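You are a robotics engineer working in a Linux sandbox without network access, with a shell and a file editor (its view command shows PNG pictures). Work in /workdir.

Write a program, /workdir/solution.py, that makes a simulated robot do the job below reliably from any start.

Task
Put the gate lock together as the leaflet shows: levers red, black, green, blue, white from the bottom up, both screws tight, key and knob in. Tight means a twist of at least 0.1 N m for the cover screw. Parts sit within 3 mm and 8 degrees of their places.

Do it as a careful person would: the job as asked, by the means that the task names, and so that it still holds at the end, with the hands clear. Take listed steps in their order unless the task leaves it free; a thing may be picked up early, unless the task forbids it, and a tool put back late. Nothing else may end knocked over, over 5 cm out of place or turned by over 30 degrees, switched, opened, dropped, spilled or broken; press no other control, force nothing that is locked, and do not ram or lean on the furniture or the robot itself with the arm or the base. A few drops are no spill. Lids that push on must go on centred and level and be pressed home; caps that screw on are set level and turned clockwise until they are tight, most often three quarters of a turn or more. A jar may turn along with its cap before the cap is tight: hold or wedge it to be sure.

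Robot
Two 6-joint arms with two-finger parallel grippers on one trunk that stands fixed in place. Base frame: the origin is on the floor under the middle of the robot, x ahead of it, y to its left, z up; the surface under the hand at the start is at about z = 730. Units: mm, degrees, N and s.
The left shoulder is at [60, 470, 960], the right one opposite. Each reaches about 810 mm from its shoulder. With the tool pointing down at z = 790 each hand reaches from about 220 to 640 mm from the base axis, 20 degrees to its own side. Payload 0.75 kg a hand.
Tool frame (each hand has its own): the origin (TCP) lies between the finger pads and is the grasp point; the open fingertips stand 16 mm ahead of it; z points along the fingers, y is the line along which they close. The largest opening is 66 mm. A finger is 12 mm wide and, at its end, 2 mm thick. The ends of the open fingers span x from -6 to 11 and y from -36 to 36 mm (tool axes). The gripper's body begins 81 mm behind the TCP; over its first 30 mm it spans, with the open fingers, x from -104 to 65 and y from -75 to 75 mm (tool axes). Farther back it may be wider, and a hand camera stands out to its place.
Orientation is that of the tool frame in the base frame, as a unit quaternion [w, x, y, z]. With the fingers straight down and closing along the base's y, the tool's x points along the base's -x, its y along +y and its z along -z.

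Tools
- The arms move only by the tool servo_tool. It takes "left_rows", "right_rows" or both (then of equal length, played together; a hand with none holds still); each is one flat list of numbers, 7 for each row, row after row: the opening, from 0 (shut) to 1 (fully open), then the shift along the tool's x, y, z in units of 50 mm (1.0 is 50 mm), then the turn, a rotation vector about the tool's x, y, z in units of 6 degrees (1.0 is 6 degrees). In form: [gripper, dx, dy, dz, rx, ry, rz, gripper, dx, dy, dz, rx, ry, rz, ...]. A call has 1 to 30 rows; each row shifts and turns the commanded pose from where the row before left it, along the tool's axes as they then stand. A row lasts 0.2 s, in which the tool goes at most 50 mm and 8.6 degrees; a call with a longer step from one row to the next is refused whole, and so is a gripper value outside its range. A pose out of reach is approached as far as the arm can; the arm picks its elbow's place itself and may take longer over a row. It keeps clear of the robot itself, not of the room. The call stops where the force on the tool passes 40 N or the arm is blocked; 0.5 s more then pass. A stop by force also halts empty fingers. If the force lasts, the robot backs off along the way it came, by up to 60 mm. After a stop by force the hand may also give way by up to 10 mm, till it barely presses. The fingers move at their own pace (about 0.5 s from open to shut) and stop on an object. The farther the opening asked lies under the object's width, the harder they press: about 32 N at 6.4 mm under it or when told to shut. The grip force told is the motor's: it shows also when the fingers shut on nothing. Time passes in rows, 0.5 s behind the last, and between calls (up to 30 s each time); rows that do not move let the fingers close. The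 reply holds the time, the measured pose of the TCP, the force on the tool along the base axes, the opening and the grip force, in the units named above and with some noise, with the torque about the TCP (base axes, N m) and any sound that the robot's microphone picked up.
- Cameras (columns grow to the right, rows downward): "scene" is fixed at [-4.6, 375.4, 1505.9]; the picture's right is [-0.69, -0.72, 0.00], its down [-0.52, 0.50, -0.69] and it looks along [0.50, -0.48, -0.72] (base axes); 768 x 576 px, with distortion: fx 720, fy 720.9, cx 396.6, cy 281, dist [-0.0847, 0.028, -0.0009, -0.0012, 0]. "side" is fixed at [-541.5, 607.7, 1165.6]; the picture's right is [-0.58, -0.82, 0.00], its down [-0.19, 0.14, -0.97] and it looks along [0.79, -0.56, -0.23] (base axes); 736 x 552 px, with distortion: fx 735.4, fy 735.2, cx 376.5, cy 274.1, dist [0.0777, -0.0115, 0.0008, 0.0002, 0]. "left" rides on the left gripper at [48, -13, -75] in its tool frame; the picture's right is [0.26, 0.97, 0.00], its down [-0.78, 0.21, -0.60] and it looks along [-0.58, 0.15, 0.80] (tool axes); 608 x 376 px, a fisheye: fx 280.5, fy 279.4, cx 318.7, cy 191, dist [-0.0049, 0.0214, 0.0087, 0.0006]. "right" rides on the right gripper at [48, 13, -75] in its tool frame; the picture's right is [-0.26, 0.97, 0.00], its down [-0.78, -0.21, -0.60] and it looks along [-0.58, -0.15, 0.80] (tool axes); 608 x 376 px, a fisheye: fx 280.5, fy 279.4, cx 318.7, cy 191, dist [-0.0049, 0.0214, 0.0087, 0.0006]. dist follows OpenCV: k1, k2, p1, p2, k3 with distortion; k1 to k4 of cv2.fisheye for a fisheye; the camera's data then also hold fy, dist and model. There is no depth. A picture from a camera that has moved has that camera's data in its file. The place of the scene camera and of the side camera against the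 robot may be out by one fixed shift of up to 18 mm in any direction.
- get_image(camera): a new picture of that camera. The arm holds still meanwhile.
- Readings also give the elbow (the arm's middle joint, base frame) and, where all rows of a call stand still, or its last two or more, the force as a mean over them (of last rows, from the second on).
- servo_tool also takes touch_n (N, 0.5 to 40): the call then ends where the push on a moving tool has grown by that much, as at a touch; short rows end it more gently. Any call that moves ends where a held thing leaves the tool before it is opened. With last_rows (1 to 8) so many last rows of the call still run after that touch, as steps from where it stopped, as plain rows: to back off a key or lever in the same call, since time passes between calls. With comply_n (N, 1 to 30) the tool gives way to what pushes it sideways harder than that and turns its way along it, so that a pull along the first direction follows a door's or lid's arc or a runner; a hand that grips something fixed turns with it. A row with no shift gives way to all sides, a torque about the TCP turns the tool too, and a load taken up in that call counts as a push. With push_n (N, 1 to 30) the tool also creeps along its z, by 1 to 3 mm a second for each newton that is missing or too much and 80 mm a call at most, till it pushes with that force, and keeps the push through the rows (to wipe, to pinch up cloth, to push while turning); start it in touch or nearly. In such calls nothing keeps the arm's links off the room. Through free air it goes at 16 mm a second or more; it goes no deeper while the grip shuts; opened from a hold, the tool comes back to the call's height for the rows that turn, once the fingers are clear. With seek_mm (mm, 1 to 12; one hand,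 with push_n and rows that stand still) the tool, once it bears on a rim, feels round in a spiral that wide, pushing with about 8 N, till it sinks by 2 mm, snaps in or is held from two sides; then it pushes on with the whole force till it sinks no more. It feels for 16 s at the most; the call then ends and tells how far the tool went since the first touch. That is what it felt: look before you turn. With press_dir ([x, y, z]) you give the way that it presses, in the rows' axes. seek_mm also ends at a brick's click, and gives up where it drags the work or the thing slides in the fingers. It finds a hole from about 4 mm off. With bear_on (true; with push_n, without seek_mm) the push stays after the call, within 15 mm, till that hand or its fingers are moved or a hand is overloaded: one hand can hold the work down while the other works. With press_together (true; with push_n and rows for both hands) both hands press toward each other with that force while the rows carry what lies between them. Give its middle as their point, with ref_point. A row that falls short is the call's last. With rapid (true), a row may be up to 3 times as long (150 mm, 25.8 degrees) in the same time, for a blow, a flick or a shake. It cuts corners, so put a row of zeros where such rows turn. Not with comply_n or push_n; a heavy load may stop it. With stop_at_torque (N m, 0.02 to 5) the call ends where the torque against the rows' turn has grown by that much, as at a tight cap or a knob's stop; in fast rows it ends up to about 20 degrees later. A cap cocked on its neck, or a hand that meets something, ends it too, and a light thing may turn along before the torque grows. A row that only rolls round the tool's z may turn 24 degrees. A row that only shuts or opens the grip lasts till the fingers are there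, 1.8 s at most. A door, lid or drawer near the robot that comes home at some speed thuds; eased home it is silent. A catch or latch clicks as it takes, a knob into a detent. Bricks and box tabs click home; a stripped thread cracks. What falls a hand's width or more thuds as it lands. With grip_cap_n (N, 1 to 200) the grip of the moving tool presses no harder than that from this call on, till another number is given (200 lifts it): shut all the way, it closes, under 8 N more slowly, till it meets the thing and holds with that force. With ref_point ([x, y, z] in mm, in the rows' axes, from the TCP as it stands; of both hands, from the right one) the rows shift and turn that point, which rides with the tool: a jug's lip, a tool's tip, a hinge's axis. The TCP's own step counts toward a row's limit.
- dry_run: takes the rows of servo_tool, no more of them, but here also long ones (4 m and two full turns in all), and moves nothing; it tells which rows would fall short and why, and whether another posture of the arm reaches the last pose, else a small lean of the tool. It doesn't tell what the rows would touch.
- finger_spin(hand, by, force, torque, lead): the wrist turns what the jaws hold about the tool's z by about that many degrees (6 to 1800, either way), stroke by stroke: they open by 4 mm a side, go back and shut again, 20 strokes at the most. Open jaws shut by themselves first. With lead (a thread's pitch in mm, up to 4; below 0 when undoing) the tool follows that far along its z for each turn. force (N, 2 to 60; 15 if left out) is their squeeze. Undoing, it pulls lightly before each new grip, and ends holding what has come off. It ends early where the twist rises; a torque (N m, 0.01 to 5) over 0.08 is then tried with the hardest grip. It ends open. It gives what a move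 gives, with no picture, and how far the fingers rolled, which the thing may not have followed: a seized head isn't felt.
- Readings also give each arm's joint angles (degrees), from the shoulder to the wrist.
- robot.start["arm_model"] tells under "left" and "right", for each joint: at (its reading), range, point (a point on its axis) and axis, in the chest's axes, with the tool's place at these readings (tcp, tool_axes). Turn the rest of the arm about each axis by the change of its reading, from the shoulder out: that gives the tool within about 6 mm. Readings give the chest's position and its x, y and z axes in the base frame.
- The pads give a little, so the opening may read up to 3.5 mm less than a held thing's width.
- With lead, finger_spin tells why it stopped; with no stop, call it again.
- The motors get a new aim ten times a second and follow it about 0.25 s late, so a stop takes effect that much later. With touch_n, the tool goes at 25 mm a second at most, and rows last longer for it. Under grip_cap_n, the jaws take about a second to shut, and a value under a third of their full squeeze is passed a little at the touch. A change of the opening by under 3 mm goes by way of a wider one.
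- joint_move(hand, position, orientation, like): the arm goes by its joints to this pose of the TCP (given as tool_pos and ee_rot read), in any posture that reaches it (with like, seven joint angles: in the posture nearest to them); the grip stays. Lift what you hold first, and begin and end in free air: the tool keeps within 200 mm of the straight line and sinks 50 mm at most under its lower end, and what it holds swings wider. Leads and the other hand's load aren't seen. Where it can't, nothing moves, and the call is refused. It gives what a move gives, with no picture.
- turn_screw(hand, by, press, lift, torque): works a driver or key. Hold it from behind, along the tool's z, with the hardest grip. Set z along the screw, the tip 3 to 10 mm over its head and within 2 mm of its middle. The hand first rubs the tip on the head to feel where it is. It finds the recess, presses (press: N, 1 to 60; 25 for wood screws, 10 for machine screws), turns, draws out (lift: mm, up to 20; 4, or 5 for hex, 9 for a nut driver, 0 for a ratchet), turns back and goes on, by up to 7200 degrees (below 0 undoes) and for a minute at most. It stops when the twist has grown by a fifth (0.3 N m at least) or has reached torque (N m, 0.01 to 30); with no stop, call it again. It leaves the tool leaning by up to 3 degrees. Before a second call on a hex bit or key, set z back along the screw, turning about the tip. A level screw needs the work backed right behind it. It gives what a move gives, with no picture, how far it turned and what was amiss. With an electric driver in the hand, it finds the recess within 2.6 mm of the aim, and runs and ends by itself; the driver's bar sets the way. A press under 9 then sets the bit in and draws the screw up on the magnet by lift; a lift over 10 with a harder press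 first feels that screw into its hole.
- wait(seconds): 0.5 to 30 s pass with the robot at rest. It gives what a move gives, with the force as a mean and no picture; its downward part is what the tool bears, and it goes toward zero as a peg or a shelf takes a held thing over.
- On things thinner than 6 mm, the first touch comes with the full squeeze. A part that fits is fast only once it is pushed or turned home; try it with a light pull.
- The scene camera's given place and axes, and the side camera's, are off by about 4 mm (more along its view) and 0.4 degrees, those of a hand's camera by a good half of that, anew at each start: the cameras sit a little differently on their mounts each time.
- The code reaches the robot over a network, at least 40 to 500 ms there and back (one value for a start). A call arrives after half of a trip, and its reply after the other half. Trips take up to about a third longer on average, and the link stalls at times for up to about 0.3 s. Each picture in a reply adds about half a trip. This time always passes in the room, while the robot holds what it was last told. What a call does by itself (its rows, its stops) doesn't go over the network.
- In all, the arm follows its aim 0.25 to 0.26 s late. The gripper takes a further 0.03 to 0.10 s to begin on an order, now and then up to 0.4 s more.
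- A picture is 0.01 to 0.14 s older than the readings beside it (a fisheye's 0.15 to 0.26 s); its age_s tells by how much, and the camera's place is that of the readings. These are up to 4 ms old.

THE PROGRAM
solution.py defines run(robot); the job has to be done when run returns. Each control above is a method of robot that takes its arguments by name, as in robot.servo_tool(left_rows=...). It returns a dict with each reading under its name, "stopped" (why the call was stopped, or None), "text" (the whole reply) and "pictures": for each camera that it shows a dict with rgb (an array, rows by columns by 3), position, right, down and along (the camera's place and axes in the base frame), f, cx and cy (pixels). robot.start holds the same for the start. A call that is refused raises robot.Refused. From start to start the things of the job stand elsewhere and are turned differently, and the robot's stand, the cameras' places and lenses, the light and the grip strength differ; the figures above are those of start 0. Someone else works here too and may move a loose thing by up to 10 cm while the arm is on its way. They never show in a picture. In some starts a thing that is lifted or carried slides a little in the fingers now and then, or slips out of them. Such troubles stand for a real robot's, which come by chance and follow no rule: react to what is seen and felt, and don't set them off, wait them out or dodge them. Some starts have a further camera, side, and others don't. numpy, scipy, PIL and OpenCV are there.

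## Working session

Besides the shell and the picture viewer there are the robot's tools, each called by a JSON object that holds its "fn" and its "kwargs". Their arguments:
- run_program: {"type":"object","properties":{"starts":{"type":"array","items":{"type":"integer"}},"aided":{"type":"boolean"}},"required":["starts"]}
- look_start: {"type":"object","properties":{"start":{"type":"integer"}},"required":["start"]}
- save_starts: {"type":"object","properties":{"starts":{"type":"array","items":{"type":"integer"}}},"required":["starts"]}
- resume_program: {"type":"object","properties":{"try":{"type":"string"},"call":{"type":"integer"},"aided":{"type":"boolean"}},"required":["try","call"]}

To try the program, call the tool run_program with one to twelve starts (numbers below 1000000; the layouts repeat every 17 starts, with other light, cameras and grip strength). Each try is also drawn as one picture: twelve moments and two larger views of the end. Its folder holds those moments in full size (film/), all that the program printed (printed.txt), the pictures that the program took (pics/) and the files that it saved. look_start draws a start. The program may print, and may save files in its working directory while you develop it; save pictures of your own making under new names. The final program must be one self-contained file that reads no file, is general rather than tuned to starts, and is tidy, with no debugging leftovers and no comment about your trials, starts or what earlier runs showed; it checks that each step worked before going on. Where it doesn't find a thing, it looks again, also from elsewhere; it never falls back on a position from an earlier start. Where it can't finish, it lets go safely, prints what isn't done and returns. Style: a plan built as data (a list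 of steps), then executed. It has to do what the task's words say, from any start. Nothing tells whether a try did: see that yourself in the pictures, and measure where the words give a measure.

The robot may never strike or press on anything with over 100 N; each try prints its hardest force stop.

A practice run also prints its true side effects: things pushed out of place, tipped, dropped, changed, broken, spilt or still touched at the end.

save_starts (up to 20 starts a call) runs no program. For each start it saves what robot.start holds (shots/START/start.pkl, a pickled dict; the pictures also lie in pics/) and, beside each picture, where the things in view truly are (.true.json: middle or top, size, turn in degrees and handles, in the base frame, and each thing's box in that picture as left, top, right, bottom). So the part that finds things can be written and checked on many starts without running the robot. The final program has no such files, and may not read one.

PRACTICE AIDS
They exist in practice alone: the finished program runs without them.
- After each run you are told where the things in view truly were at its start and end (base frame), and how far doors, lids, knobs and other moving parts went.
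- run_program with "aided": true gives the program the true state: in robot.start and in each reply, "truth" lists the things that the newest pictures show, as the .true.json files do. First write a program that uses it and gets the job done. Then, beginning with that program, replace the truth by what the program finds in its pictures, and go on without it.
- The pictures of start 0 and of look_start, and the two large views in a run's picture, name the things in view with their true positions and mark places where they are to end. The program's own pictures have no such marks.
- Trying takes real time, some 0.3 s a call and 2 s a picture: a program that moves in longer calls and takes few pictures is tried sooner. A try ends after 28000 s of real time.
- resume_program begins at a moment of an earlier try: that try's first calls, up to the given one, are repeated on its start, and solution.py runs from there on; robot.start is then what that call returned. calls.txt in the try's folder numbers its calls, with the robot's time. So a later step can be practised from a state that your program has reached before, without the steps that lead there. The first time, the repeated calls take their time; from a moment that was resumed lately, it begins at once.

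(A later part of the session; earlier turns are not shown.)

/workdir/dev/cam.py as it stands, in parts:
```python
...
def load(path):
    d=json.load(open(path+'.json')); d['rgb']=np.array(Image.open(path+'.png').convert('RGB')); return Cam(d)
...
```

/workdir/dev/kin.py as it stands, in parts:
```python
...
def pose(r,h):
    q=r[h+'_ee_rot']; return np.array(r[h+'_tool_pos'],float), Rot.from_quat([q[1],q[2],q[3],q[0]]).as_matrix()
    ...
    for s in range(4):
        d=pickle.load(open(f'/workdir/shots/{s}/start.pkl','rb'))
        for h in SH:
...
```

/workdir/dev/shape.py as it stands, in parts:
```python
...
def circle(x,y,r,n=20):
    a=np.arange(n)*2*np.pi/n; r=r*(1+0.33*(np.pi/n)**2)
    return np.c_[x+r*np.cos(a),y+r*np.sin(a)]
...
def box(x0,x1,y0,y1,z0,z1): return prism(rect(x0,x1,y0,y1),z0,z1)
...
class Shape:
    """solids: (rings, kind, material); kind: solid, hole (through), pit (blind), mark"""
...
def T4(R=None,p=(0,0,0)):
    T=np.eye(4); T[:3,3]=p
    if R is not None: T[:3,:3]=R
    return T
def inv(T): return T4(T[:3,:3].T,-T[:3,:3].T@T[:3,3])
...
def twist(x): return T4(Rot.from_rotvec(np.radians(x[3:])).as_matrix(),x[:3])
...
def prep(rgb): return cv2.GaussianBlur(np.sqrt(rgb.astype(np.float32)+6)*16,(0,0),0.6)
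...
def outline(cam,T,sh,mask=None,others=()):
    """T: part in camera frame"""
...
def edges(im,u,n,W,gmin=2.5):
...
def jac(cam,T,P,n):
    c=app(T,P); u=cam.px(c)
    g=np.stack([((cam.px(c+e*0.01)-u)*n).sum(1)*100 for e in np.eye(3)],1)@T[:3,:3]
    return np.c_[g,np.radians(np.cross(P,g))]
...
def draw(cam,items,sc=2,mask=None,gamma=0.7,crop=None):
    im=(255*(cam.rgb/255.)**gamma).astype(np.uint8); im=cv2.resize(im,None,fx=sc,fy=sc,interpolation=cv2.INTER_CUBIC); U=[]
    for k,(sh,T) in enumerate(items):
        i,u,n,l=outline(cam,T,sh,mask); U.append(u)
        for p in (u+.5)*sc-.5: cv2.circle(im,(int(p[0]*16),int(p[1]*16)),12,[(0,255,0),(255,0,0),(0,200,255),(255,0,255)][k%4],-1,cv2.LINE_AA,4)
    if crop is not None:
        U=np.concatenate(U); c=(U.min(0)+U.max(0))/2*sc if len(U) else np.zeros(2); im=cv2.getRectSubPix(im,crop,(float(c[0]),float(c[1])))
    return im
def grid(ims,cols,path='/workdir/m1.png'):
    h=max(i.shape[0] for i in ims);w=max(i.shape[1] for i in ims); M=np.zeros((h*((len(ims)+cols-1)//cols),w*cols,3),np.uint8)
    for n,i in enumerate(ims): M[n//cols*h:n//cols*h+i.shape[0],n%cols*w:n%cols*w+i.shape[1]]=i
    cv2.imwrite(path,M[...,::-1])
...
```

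View /workdir/m1.png

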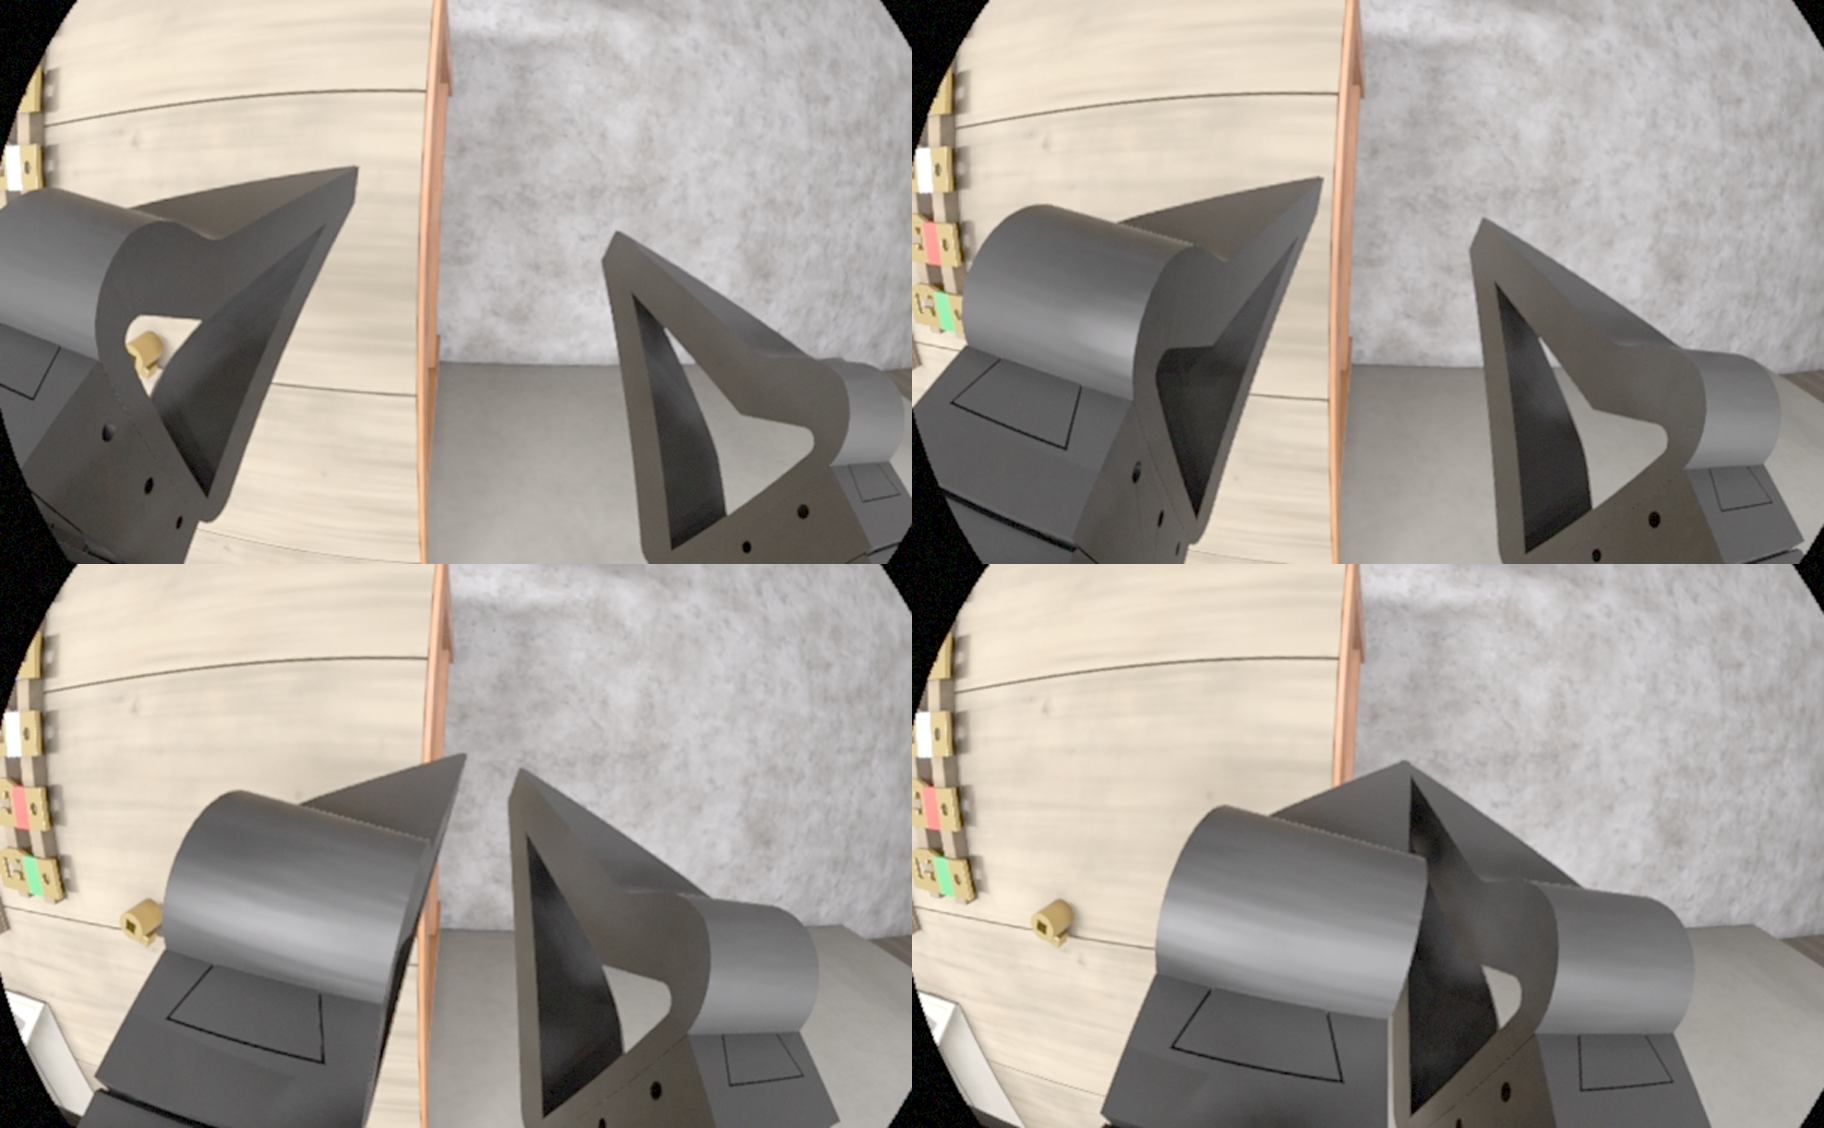

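View /workdir/m2.png

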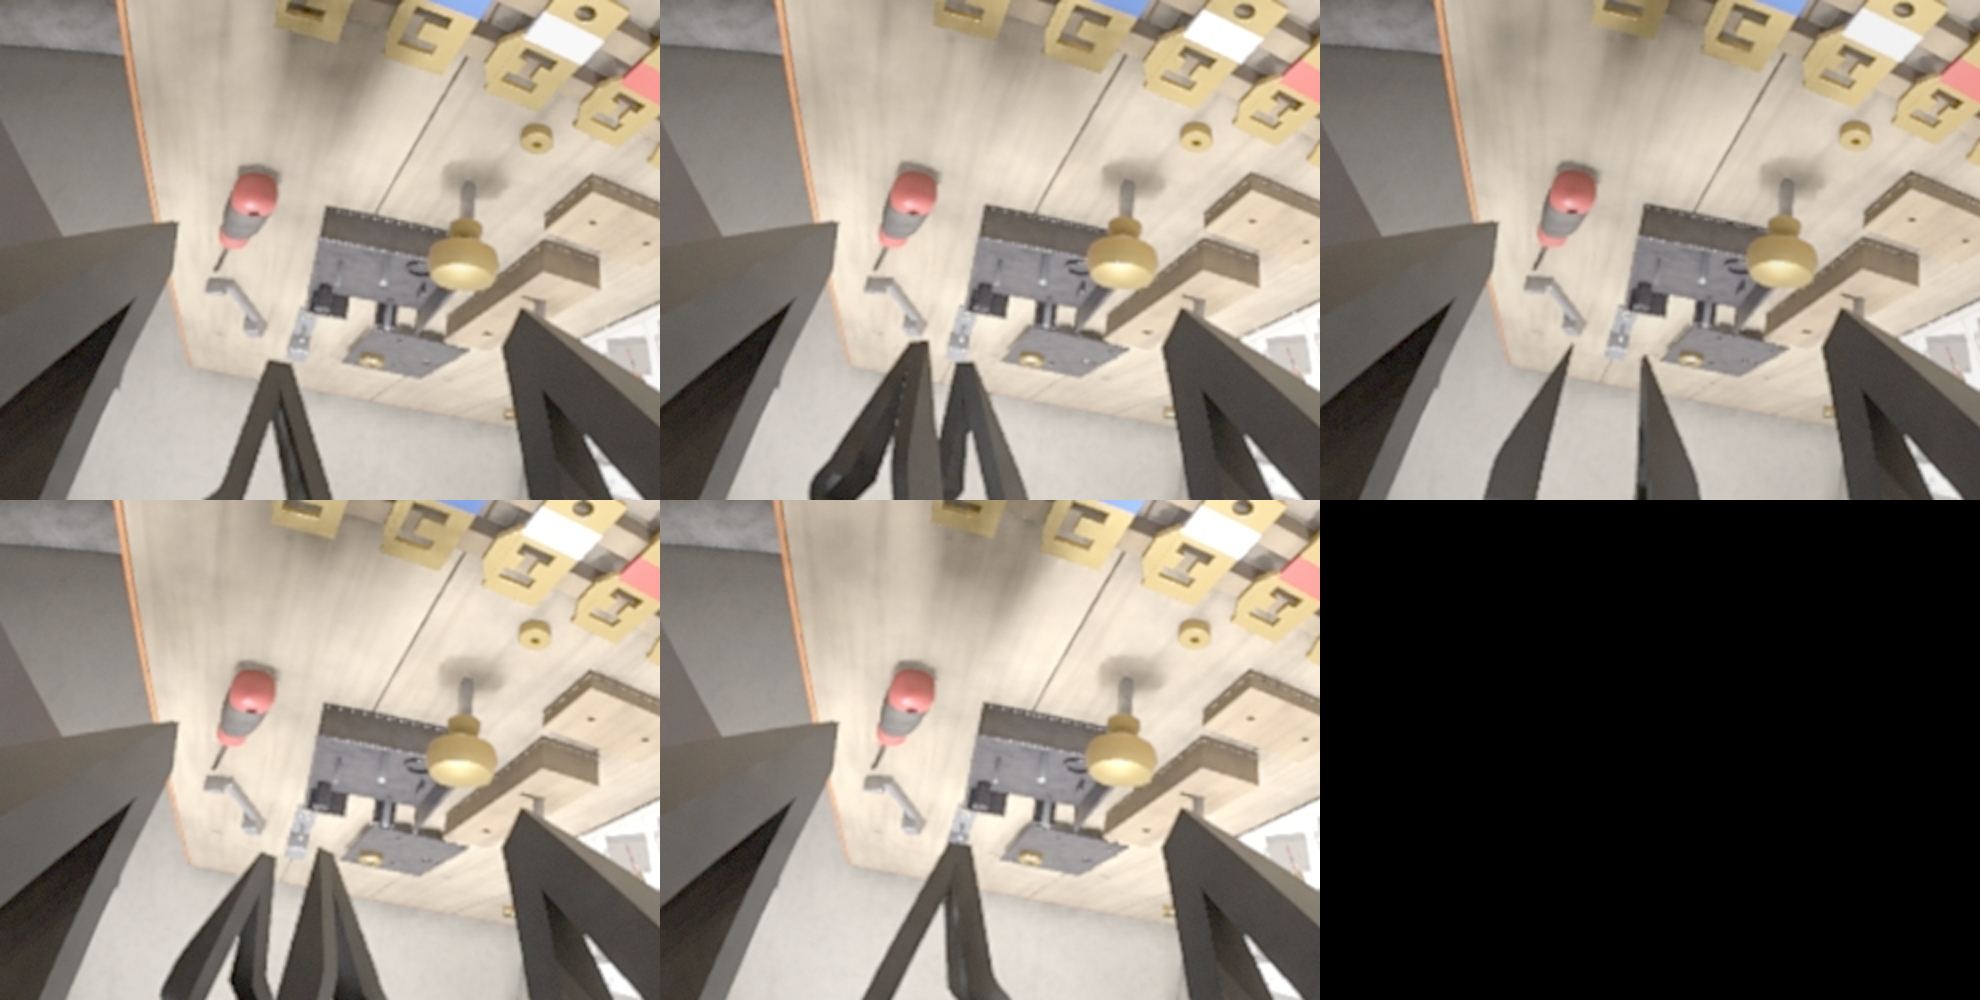

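```bash
cd /workdir; cat > dev/f1.py <<'E'
import sys; sys.path.insert(0,'/workdir/dev')
from bundle import *
np.set_printoptions(precision=1,suppress=True,linewidth=200)
L=pickle.load(open('/workdir/runs/009_start2/log.pkl','rb'))
def tc(k):
    l=L[k]; c=Cam(l['pic']); p,R=pose(l['read'],l['h']); M=inv(T4(R,p))@T4(c.R,c.p); c.R=M[:3,:3]; c.p=M[:3,3]; return c,l['read'][l['h']+'_width']
def ony(k,uv,sg):
    c,w=tc(k); d=c.ray((np.array(uv)+.5)/1.5-.5); return c.p+d*(sg*w/2-c.p[1])/d[1]-[0,sg*w/2,0]
for n,uv in dict(A=(357,167),B=(355,201),C=(218,238),D=(175,222),D2=(125,237),E=(96,320),E2=(100,360),F=(205,521),F2=(222,505),h1=(324,226),h2=(208,497),h3=(128,340),h4=(145,314),h5=(202,319)).items(): print('L',n,ony(0,uv,-1))
for n,uv in dict(A=(616,232),B=(602,260),C=(765,355),D=(815,361),E=(849,410),E2=(830,466),F=(645,555),h1=(633,294),h2=(670,549),h3=(814,440),h5=(741,413)).items(): print('R',n,ony(0,uv,1))
def st(obs,sg):
    o=[]
    for k,uv in obs:
        c,w=tc(k); c.p=c.p-[0,sg*w/2,0]; o.append((c,(np.array(uv)+.5)/1.5-.5))
    return tri(o)
print('A',st([(0,(357,167)),(4,(410,178)),(8,(466,755-564))],-1))
print('A',st([(0,(616,232)),(4,(1483-912,218)),(8,(520,768-564))],1))
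print('cyl far top',st([(0,(50,187)),(4,(1045-912,204)),(8,(237,790-564)),(10,(1225-912,806-564))],-1))
print('cyl far base',st([(4,(965-912,352-25)),(8,(165,950-564)),(10,(1158-912,975-564))],-1))
print('cyl far base R',st([(4,(1772-912,463)),(8,(800,1031-564)),(10,(1675-912,1034-564))],1))
print('cyl near base R',st([(0,(830,466)),(4,(1685-912,470)),(8,(690,1034-564)),(10,(1537-912,1034-564))],1))
print('back edge',st([(0,(140,207)),(4,(1122-912,220)),(8,(302,803-564)),(10,(1273-912,818-564))],-1))
print('corner',st([(8,(95,1076-564)),(10,(1102-912,1113-564))],-1))
print('cornerR',st([(4,(1803-912,541)),(8,(838,1120-564))],1))
ims=[]
for k in (0,1,8,9):
    im=(255*(L[k]['pic']['rgb']/255.)**0.5).astype(np.uint8)
    ims.append(cv2.resize(im[90:210,200:440],None,fx=4,fy=4,interpolation=cv2.INTER_CUBIC))
grid(ims,2)
E
python3 dev/f1.py
```

```text
L A [ 4.2  0.  25.5]
L B [-7.4  0.  28.8]
L C [ 23.    0.  -42.1]
L D [ 28.6   0.  -48.8]
L D2 [ 30.9   0.  -54.9]
L E [ 27.4   0.  -59.8]
L E2 [ 24.6   0.  -60.9]
L F [ -7.    0.  -60.3]
L F2 [-11.    0.  -56.3]
L h1 [ 1.2  0.  -1.1]
L h2 [ -5.    0.  -57.7]
L h3 [ 23.5   0.  -57.7]
L h4 [ 23.8   0.  -55. ]
L h5 [ 16.5   0.  -47.4]
R A [ 9.   0.  12.9]
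R B [ 0.2  0.  13.1]
R C [ 23.2   0.  -43.1]
R D [ 28.6   0.  -49.5]
R E [ 28.7   0.  -57. ]
R E2 [ 23.4   0.  -60.5]
R F [-14.    0.  -55.7]
R h1 [ 5.   0.  -7.1]
R h2 [ -7.2   0.  -57.1]
R h3 [ 23.1  -0.  -56.8]
R h5 [ 15.3   0.  -46.6]
A [ 8.1  1.8 16.7]
A [ 7.3  2.5 18. ]
cyl far top [ 26.6 -21.8 -44.6]
cyl far base [ 21.7 -22.1 -58.9]
cyl far base R [ 22.2  22.9 -59.6]
cyl near base R [ 18.7   9.5 -57.6]
back edge [ 18.5 -19.4 -32.8]
corner [ 22.7 -21.6 -70.1]
cornerR [ 17.7  29.7 -68.9]
```

View /workdir/m1.png

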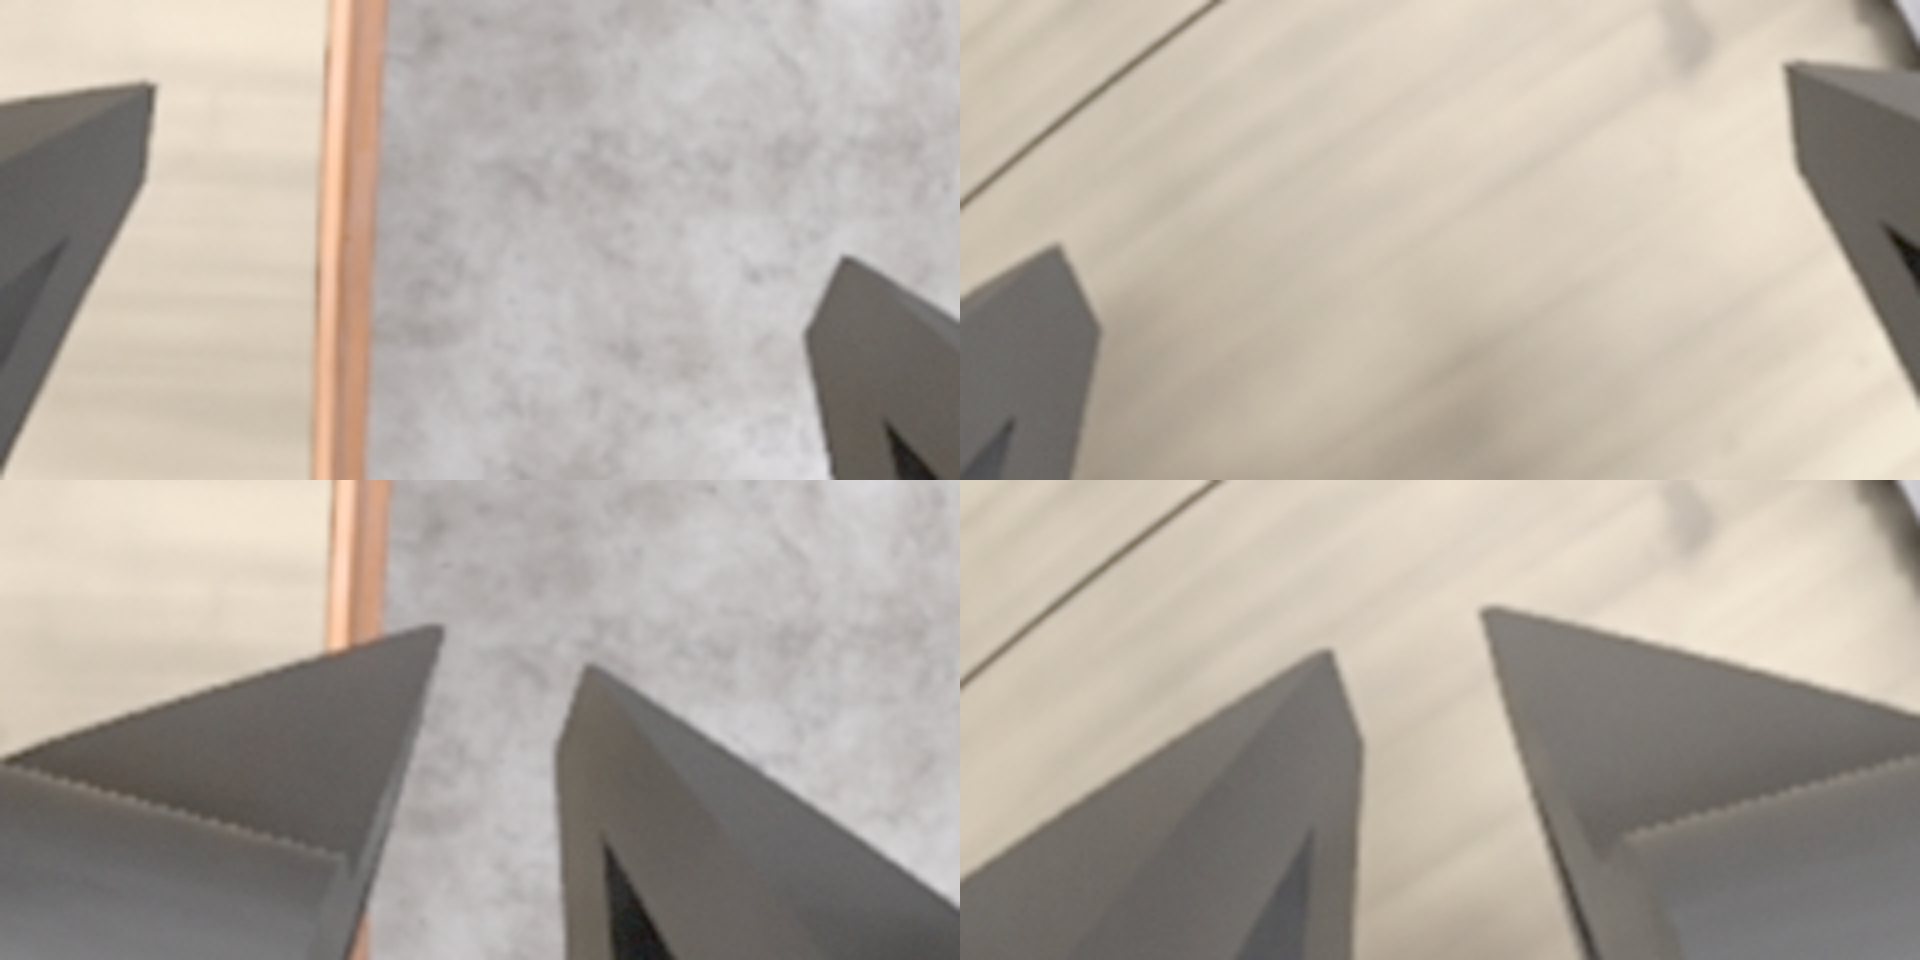

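```bash
cd /workdir; python3 - <<'E'
import sys; sys.path.insert(0,'dev')
from bundle import *
ims=[]
for s in range(16):
    d=pickle.load(open(f'shots/{s}/start.pkl','rb'))
    ims.append(cv2.resize(d['pictures']['scene']['rgb'],(512,384),interpolation=cv2.INTER_AREA))
grid(ims,4)
ims=[]
for s in range(12):
    d=pickle.load(open(f'shots/{s}/start.pkl','rb'))
    ims.append(d['pictures']['left' if s%2 else 'right']['rgb'])
grid(ims,3,'/workdir/m2.png')
E
```

```text
(no output)
```

View /workdir/m1.png

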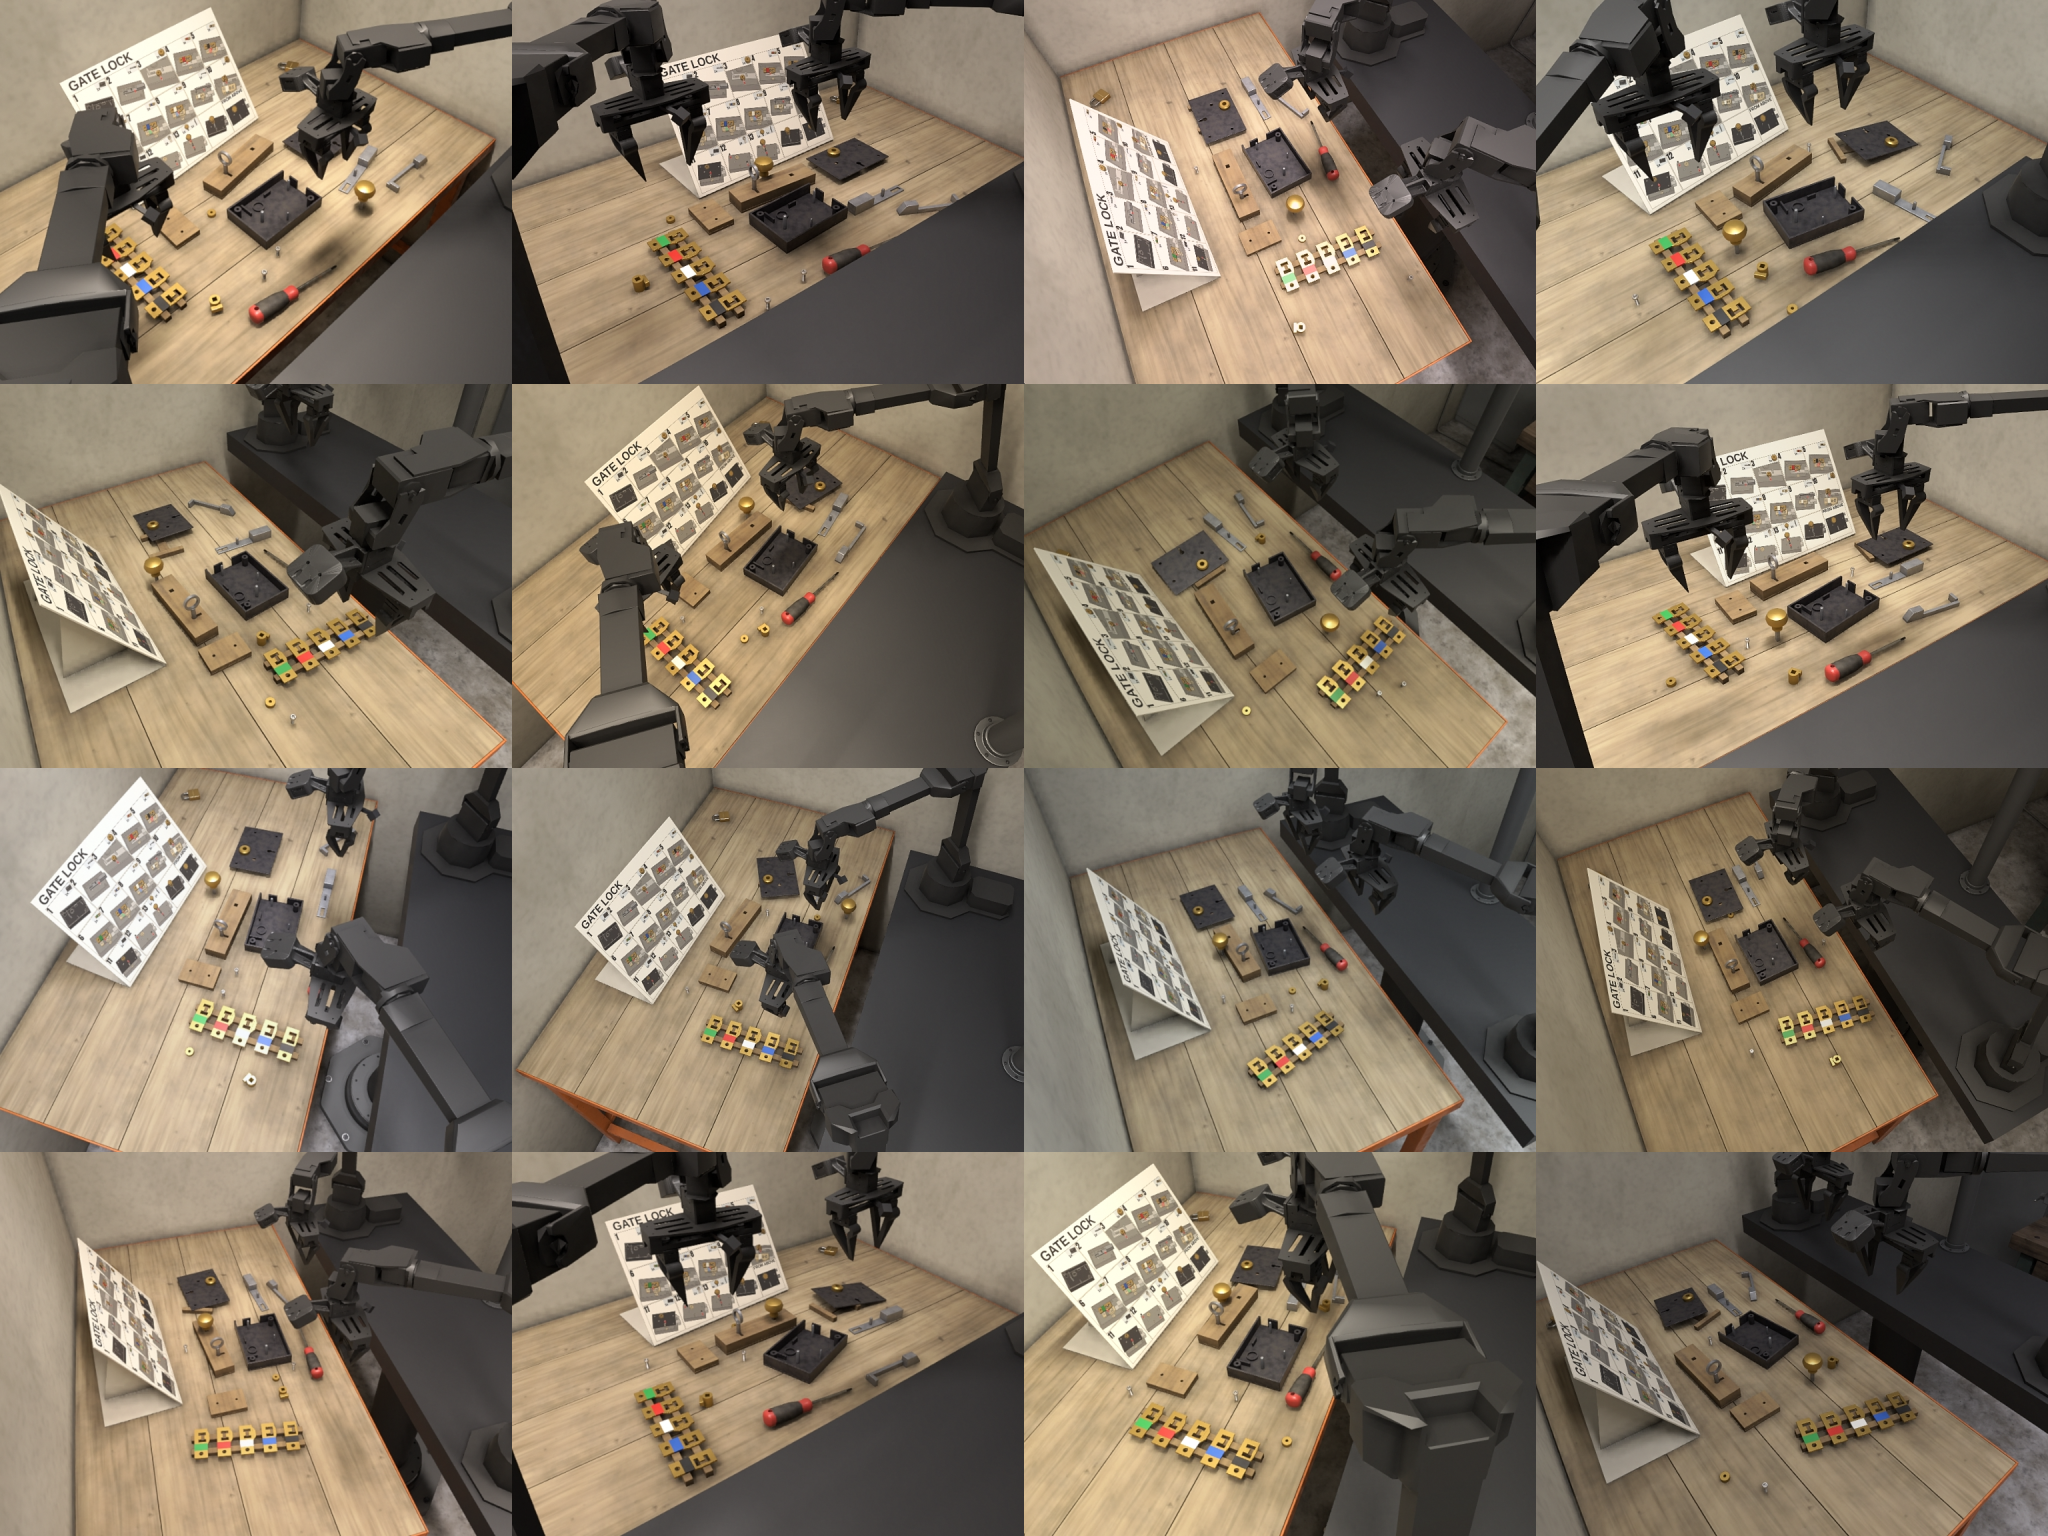

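View /workdir/m2.png

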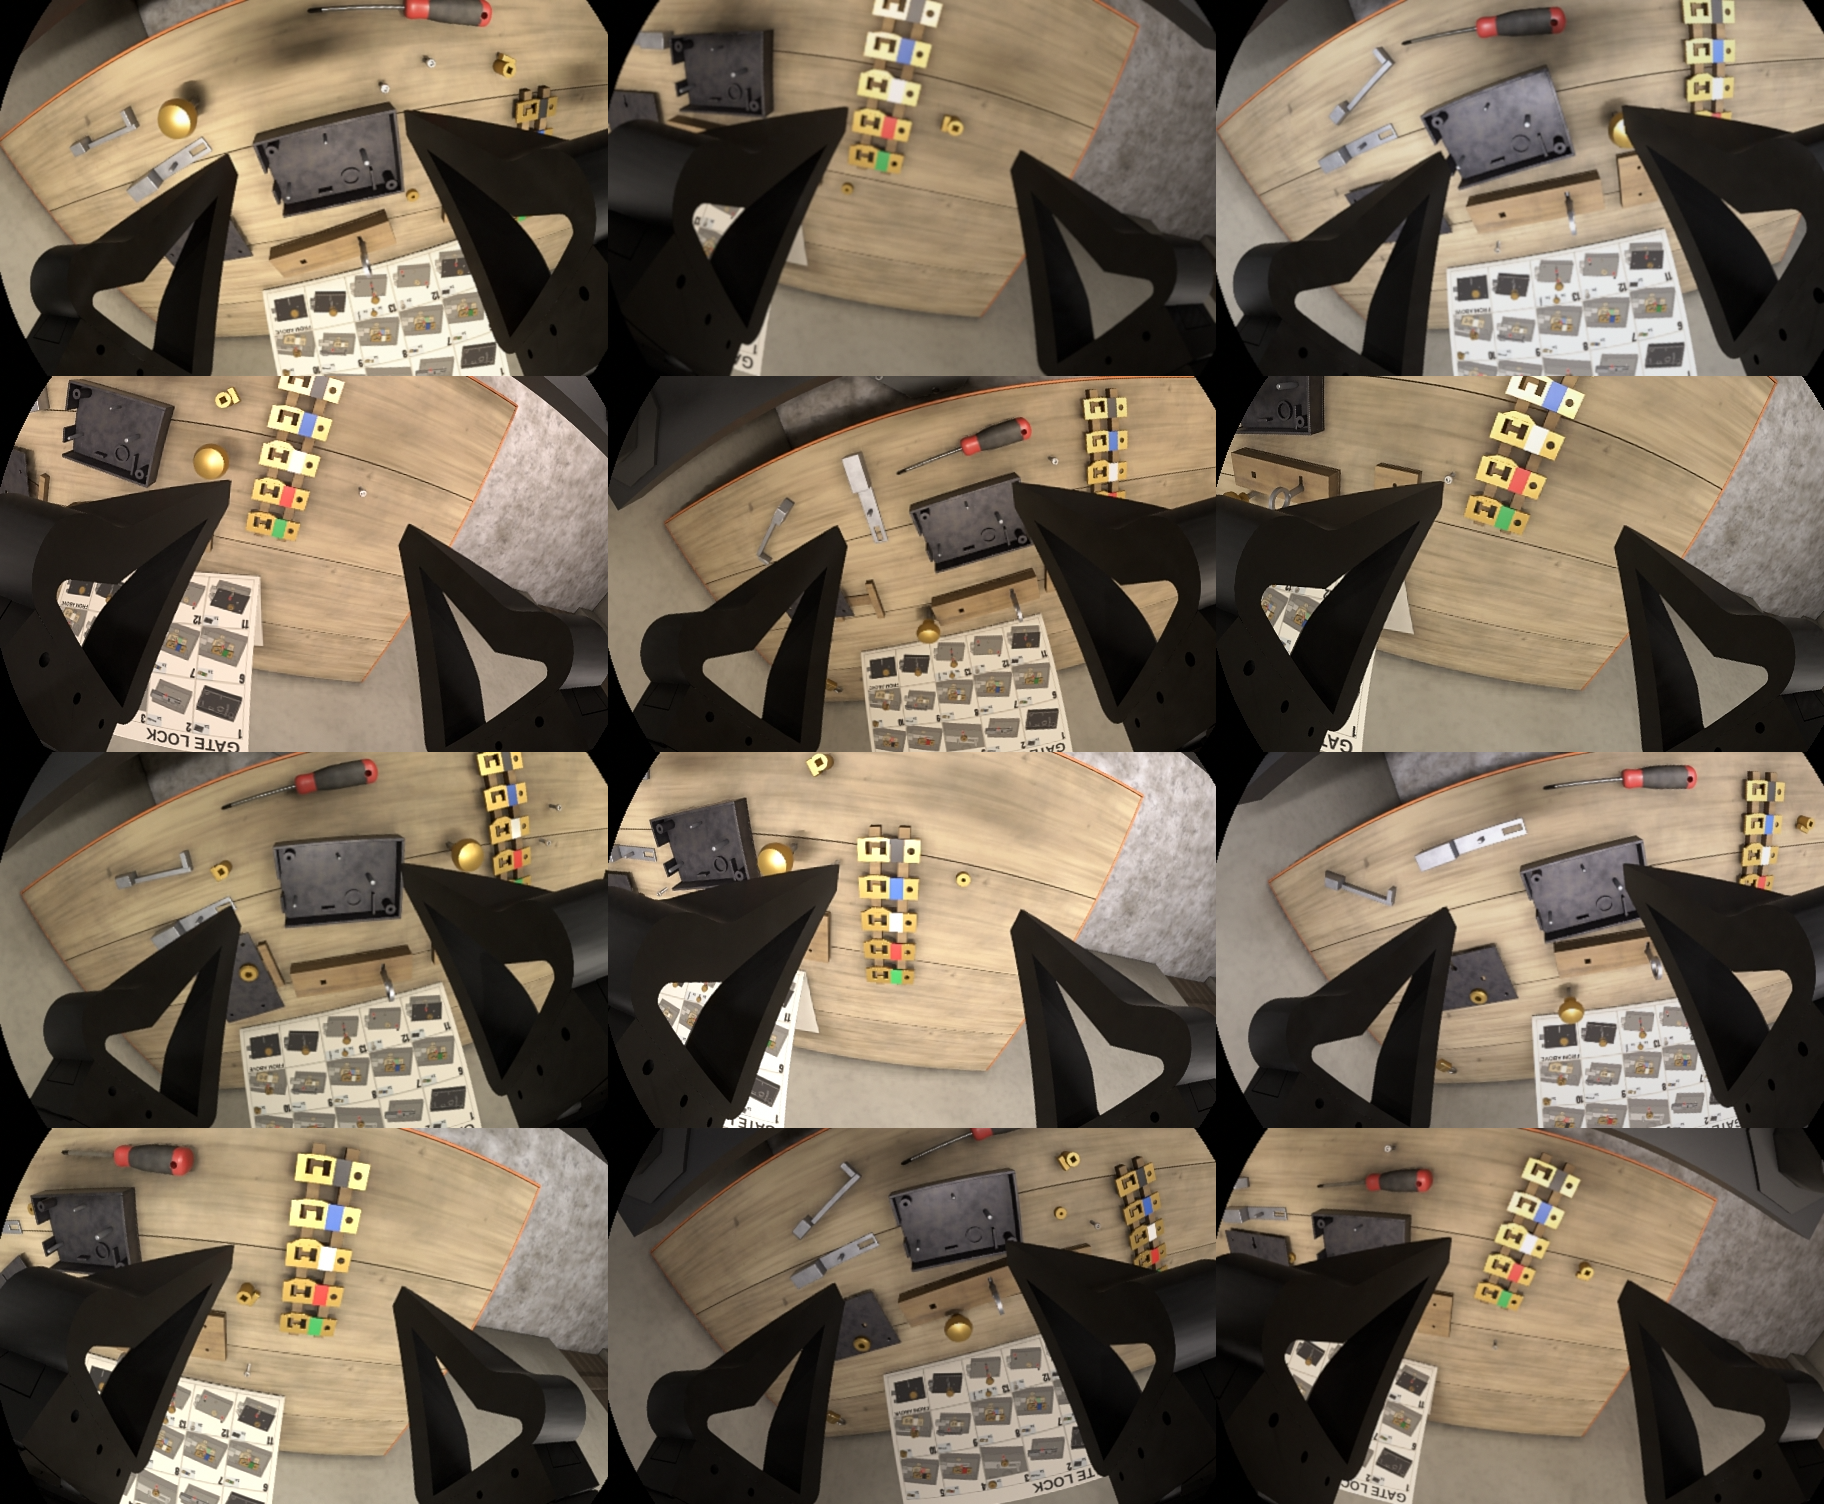

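```bash
cd /workdir; cat > dev/f2.py <<'E'
import sys; sys.path.insert(0,'/workdir/dev')
from bundle import *
np.set_printoptions(precision=2,suppress=True,linewidth=200)
L=pickle.load(open('/workdir/runs/009_start2/log.pkl','rb'))
def orient(r):
    r=np.asarray(r,float); c=r[0].mean(0); n=np.cross(r[0]-c,np.roll(r[0],-1,0)-c).sum(0)
    return r if n@(r[-1].mean(0)-c)>0 else r[:,::-1]
def finger(xa,xb,zt,t0,xa1,xb1,t1,xo1,cx,cz,cr,cw,hx,hz,h2,h3,y0):
    z1=-57
    wedge=[[(xa1,y0,z1),(xo1,t1,z1),(xb1+6,t1,z1),(xb1,y0,z1)],[(xa,y0,zt),(xa,t0,zt),(xb,t0,zt),(xb,y0,zt)]]
    c=circle(cx,cz,cr,20); cyl=[np.c_[c[:,0],np.full(20,y),c[:,1]] for y in(y0,cw)]
    base=box(-12,22.5,0,23,-90,-57)
    hole=[[(hx,y,hz),(h2,y,-45),(h3,y,-45)] for y in(y0+0.01,y0-0.01)]
    return [(wedge,'solid'),(cyl,'solid'),(base,'solid'),(hole,'mark')]
def both(w,**p):
    return [(orient((np.array(r)+[0,w/2,0])*[1,s,1]),k,'d') for s in(1,-1) for r,k in finger(**p)]
par=dict(xa=8.3,xb=-1,zt=16,t0=1.2,xa1=26.5,xb1=-11.5,t1=30,xo1=23,cx=20.5,cz=-53,cr=9,cw=22,hx=4.5,hz=-6,h2=15,h3=-5,y0=0)
V=[]
def mk(pic,r,h,g):
    c=Cam(pic); p,R=pose(r,h); M=inv(T4(R,p))@T4(c.R,c.p); yy,xx=np.mgrid[:376,:608]
    return dict(cam=c,im=prep(c.rgb),M=M,w=r[h+'_width'],g=g,mask=np.hypot(xx-c.cx,yy-c.cy)>300)
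for k in range(12):
    v=mk(L[k]['pic'],L[k]['read'],L[k]['h'],k%2); v['w']=66*(1-k//2/5); V.append(v)
g=2
for s in range(0,17):
    d=pickle.load(open(f'/workdir/shots/{s}/start.pkl','rb'))
    for h in('left','right'):
        v=mk(d['pictures'][h],d,h,g); v['w']=66; V.append(v); g+=1
X=np.zeros((g,6)); free=list(par); n=len(free); p0=np.array([par[k] for k in free],float)
for W in(12,10,8,6,5,4,3,3,2,2,2):
    SS={}
    for w in set(v['w'] for v in V):
        sh=Shape(both(w,**par),1.5); SS[w]=sh,[(Shape(both(w,**{**par,k:par[k]+.02}),counts=sh.counts).P-sh.P)/.02 for k in free]
    data=[]
    for v in V:
        sh,D=SS[v['w']]; T=inv(twist(X[v['g']])@v['M']); v['T']=T
        i,u,nn,l=outline(v['cam'],T,sh,v['mask']); k=(sh.si[i]%4!=2)&(sh.P[i,2]>-56); i,u,nn,l=i[k],u[k],nn[k],l[k]
        off,q=edges(v['im'],u,nn,W); J=jac(v['cam'],T,sh.P[i],nn)
        data.append((off,q*l/4,np.c_[np.stack([(d[i]*J[:,:3]).sum(1) for d in D],1),-J],l))
    N=n+6*g; x=np.zeros(N)
    for c in(.7*W,.5*W,.35*W):
        H=np.zeros((N,N)); b=np.zeros(N); pr=np.array([0.05 if k in('zt',) else .3 if k=='y0' else 3 for k in free]); H[:n,:n]+=np.diag(1/pr**2); b[:n]-=(np.array([par[k] for k in free])-p0)/pr**2
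        Lp=np.tile(1/np.array([1.5,1.5,1.5,.3,.3,.3])**2,g); H[n:,n:]+=np.diag(Lp); b[n:]-=Lp*X.ravel()
        for v,(off,q,A,l) in zip(V,data):
            ix=np.r_[np.arange(n),n+6*v['g']+np.arange(6)]; r=off-A@x[ix]; w=q/(1+(r/c)**2)**2/(.25*W)**2/4
            H[np.ix_(ix,ix)]+=A.T@(A*w[:,None]); b[ix]+=A.T@(w*off); v['score']=(4*q*np.exp(-.5*(r/.6)**2)).sum()/l.sum()
        x=np.linalg.solve(H,b)
    for k,d in zip(free,x): par[k]+=d
    X+=x[n:].reshape(-1,6)
print({k:round(float(v),2) for k,v in par.items()}); print(np.array([v['score'] for v in V])); print(X[:6],X[2:].mean(0),X[2:].std(0))
print(V[0]['M'],V[1]['M'])
grid([draw(V[k]['cam'],[(SS[V[k]['w']][0],V[k]['T'])],1.5,V[k]['mask'],gamma=.5) for k in(0,7,14,21)],2)
E
python3 dev/f2.py
```

```text
{'xa': 8.98, 'xb': -1.3, 'zt': 16.02, 't0': 0.49, 'xa1': 25.95, 'xb1': -14.94, 't1': 26.38, 'xo1': 25.24, 'cx': 19.39, 'cz': -55.74, 'cr': 11.54, 'cw': 20.47, 'hx': 4.32, 'hz': -5.06, 'h2': 15.08, 'h3': -3.85, 'y0': 0.49}
[0.18 0.22 0.4  0.34 0.26 0.3  0.32 0.3  0.15 0.23 0.34 0.18 0.56 0.57 0.48 0.54 0.52 0.53 0.56 0.51 0.59 0.54 0.62 0.55 0.2  0.49 0.58 0.52 0.58 0.53 0.55 0.29 0.49 0.49 0.54 0.54 0.55 0.51 0.56
 0.46 0.58 0.52 0.57 0.54 0.6  0.53]
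[[ 0.6  -1.27 -1.12  0.5   0.33  0.04]
 [-2.76  0.23  1.44  0.09  0.14  0.63]
 [ 0.4   0.37 -1.97  0.96  0.09  0.53]
 [ 0.25 -0.25  0.29 -1.18  0.03 -0.42]
 [-0.04 -0.7  -2.68  1.11 -0.19  0.31]
 [ 0.47 -1.94 -1.7  -0.82 -0.01 -0.58]] [ 0.07  0.12 -0.87  0.01 -0.01  0.03] [1.55 1.19 2.18 1.   0.19 0.5 ]
[[  0.26  -0.78  -0.58  47.13]
 [  0.97   0.2    0.15 -12.15]
 [ -0.    -0.6    0.8  -74.56]
 [  0.     0.     0.     1.  ]] [[ -0.25  -0.78  -0.58  47.81]
 [  0.97  -0.2   -0.15  12.35]
 [  0.    -0.6    0.8  -74.45]
 [  0.     0.     0.     1.  ]]
```

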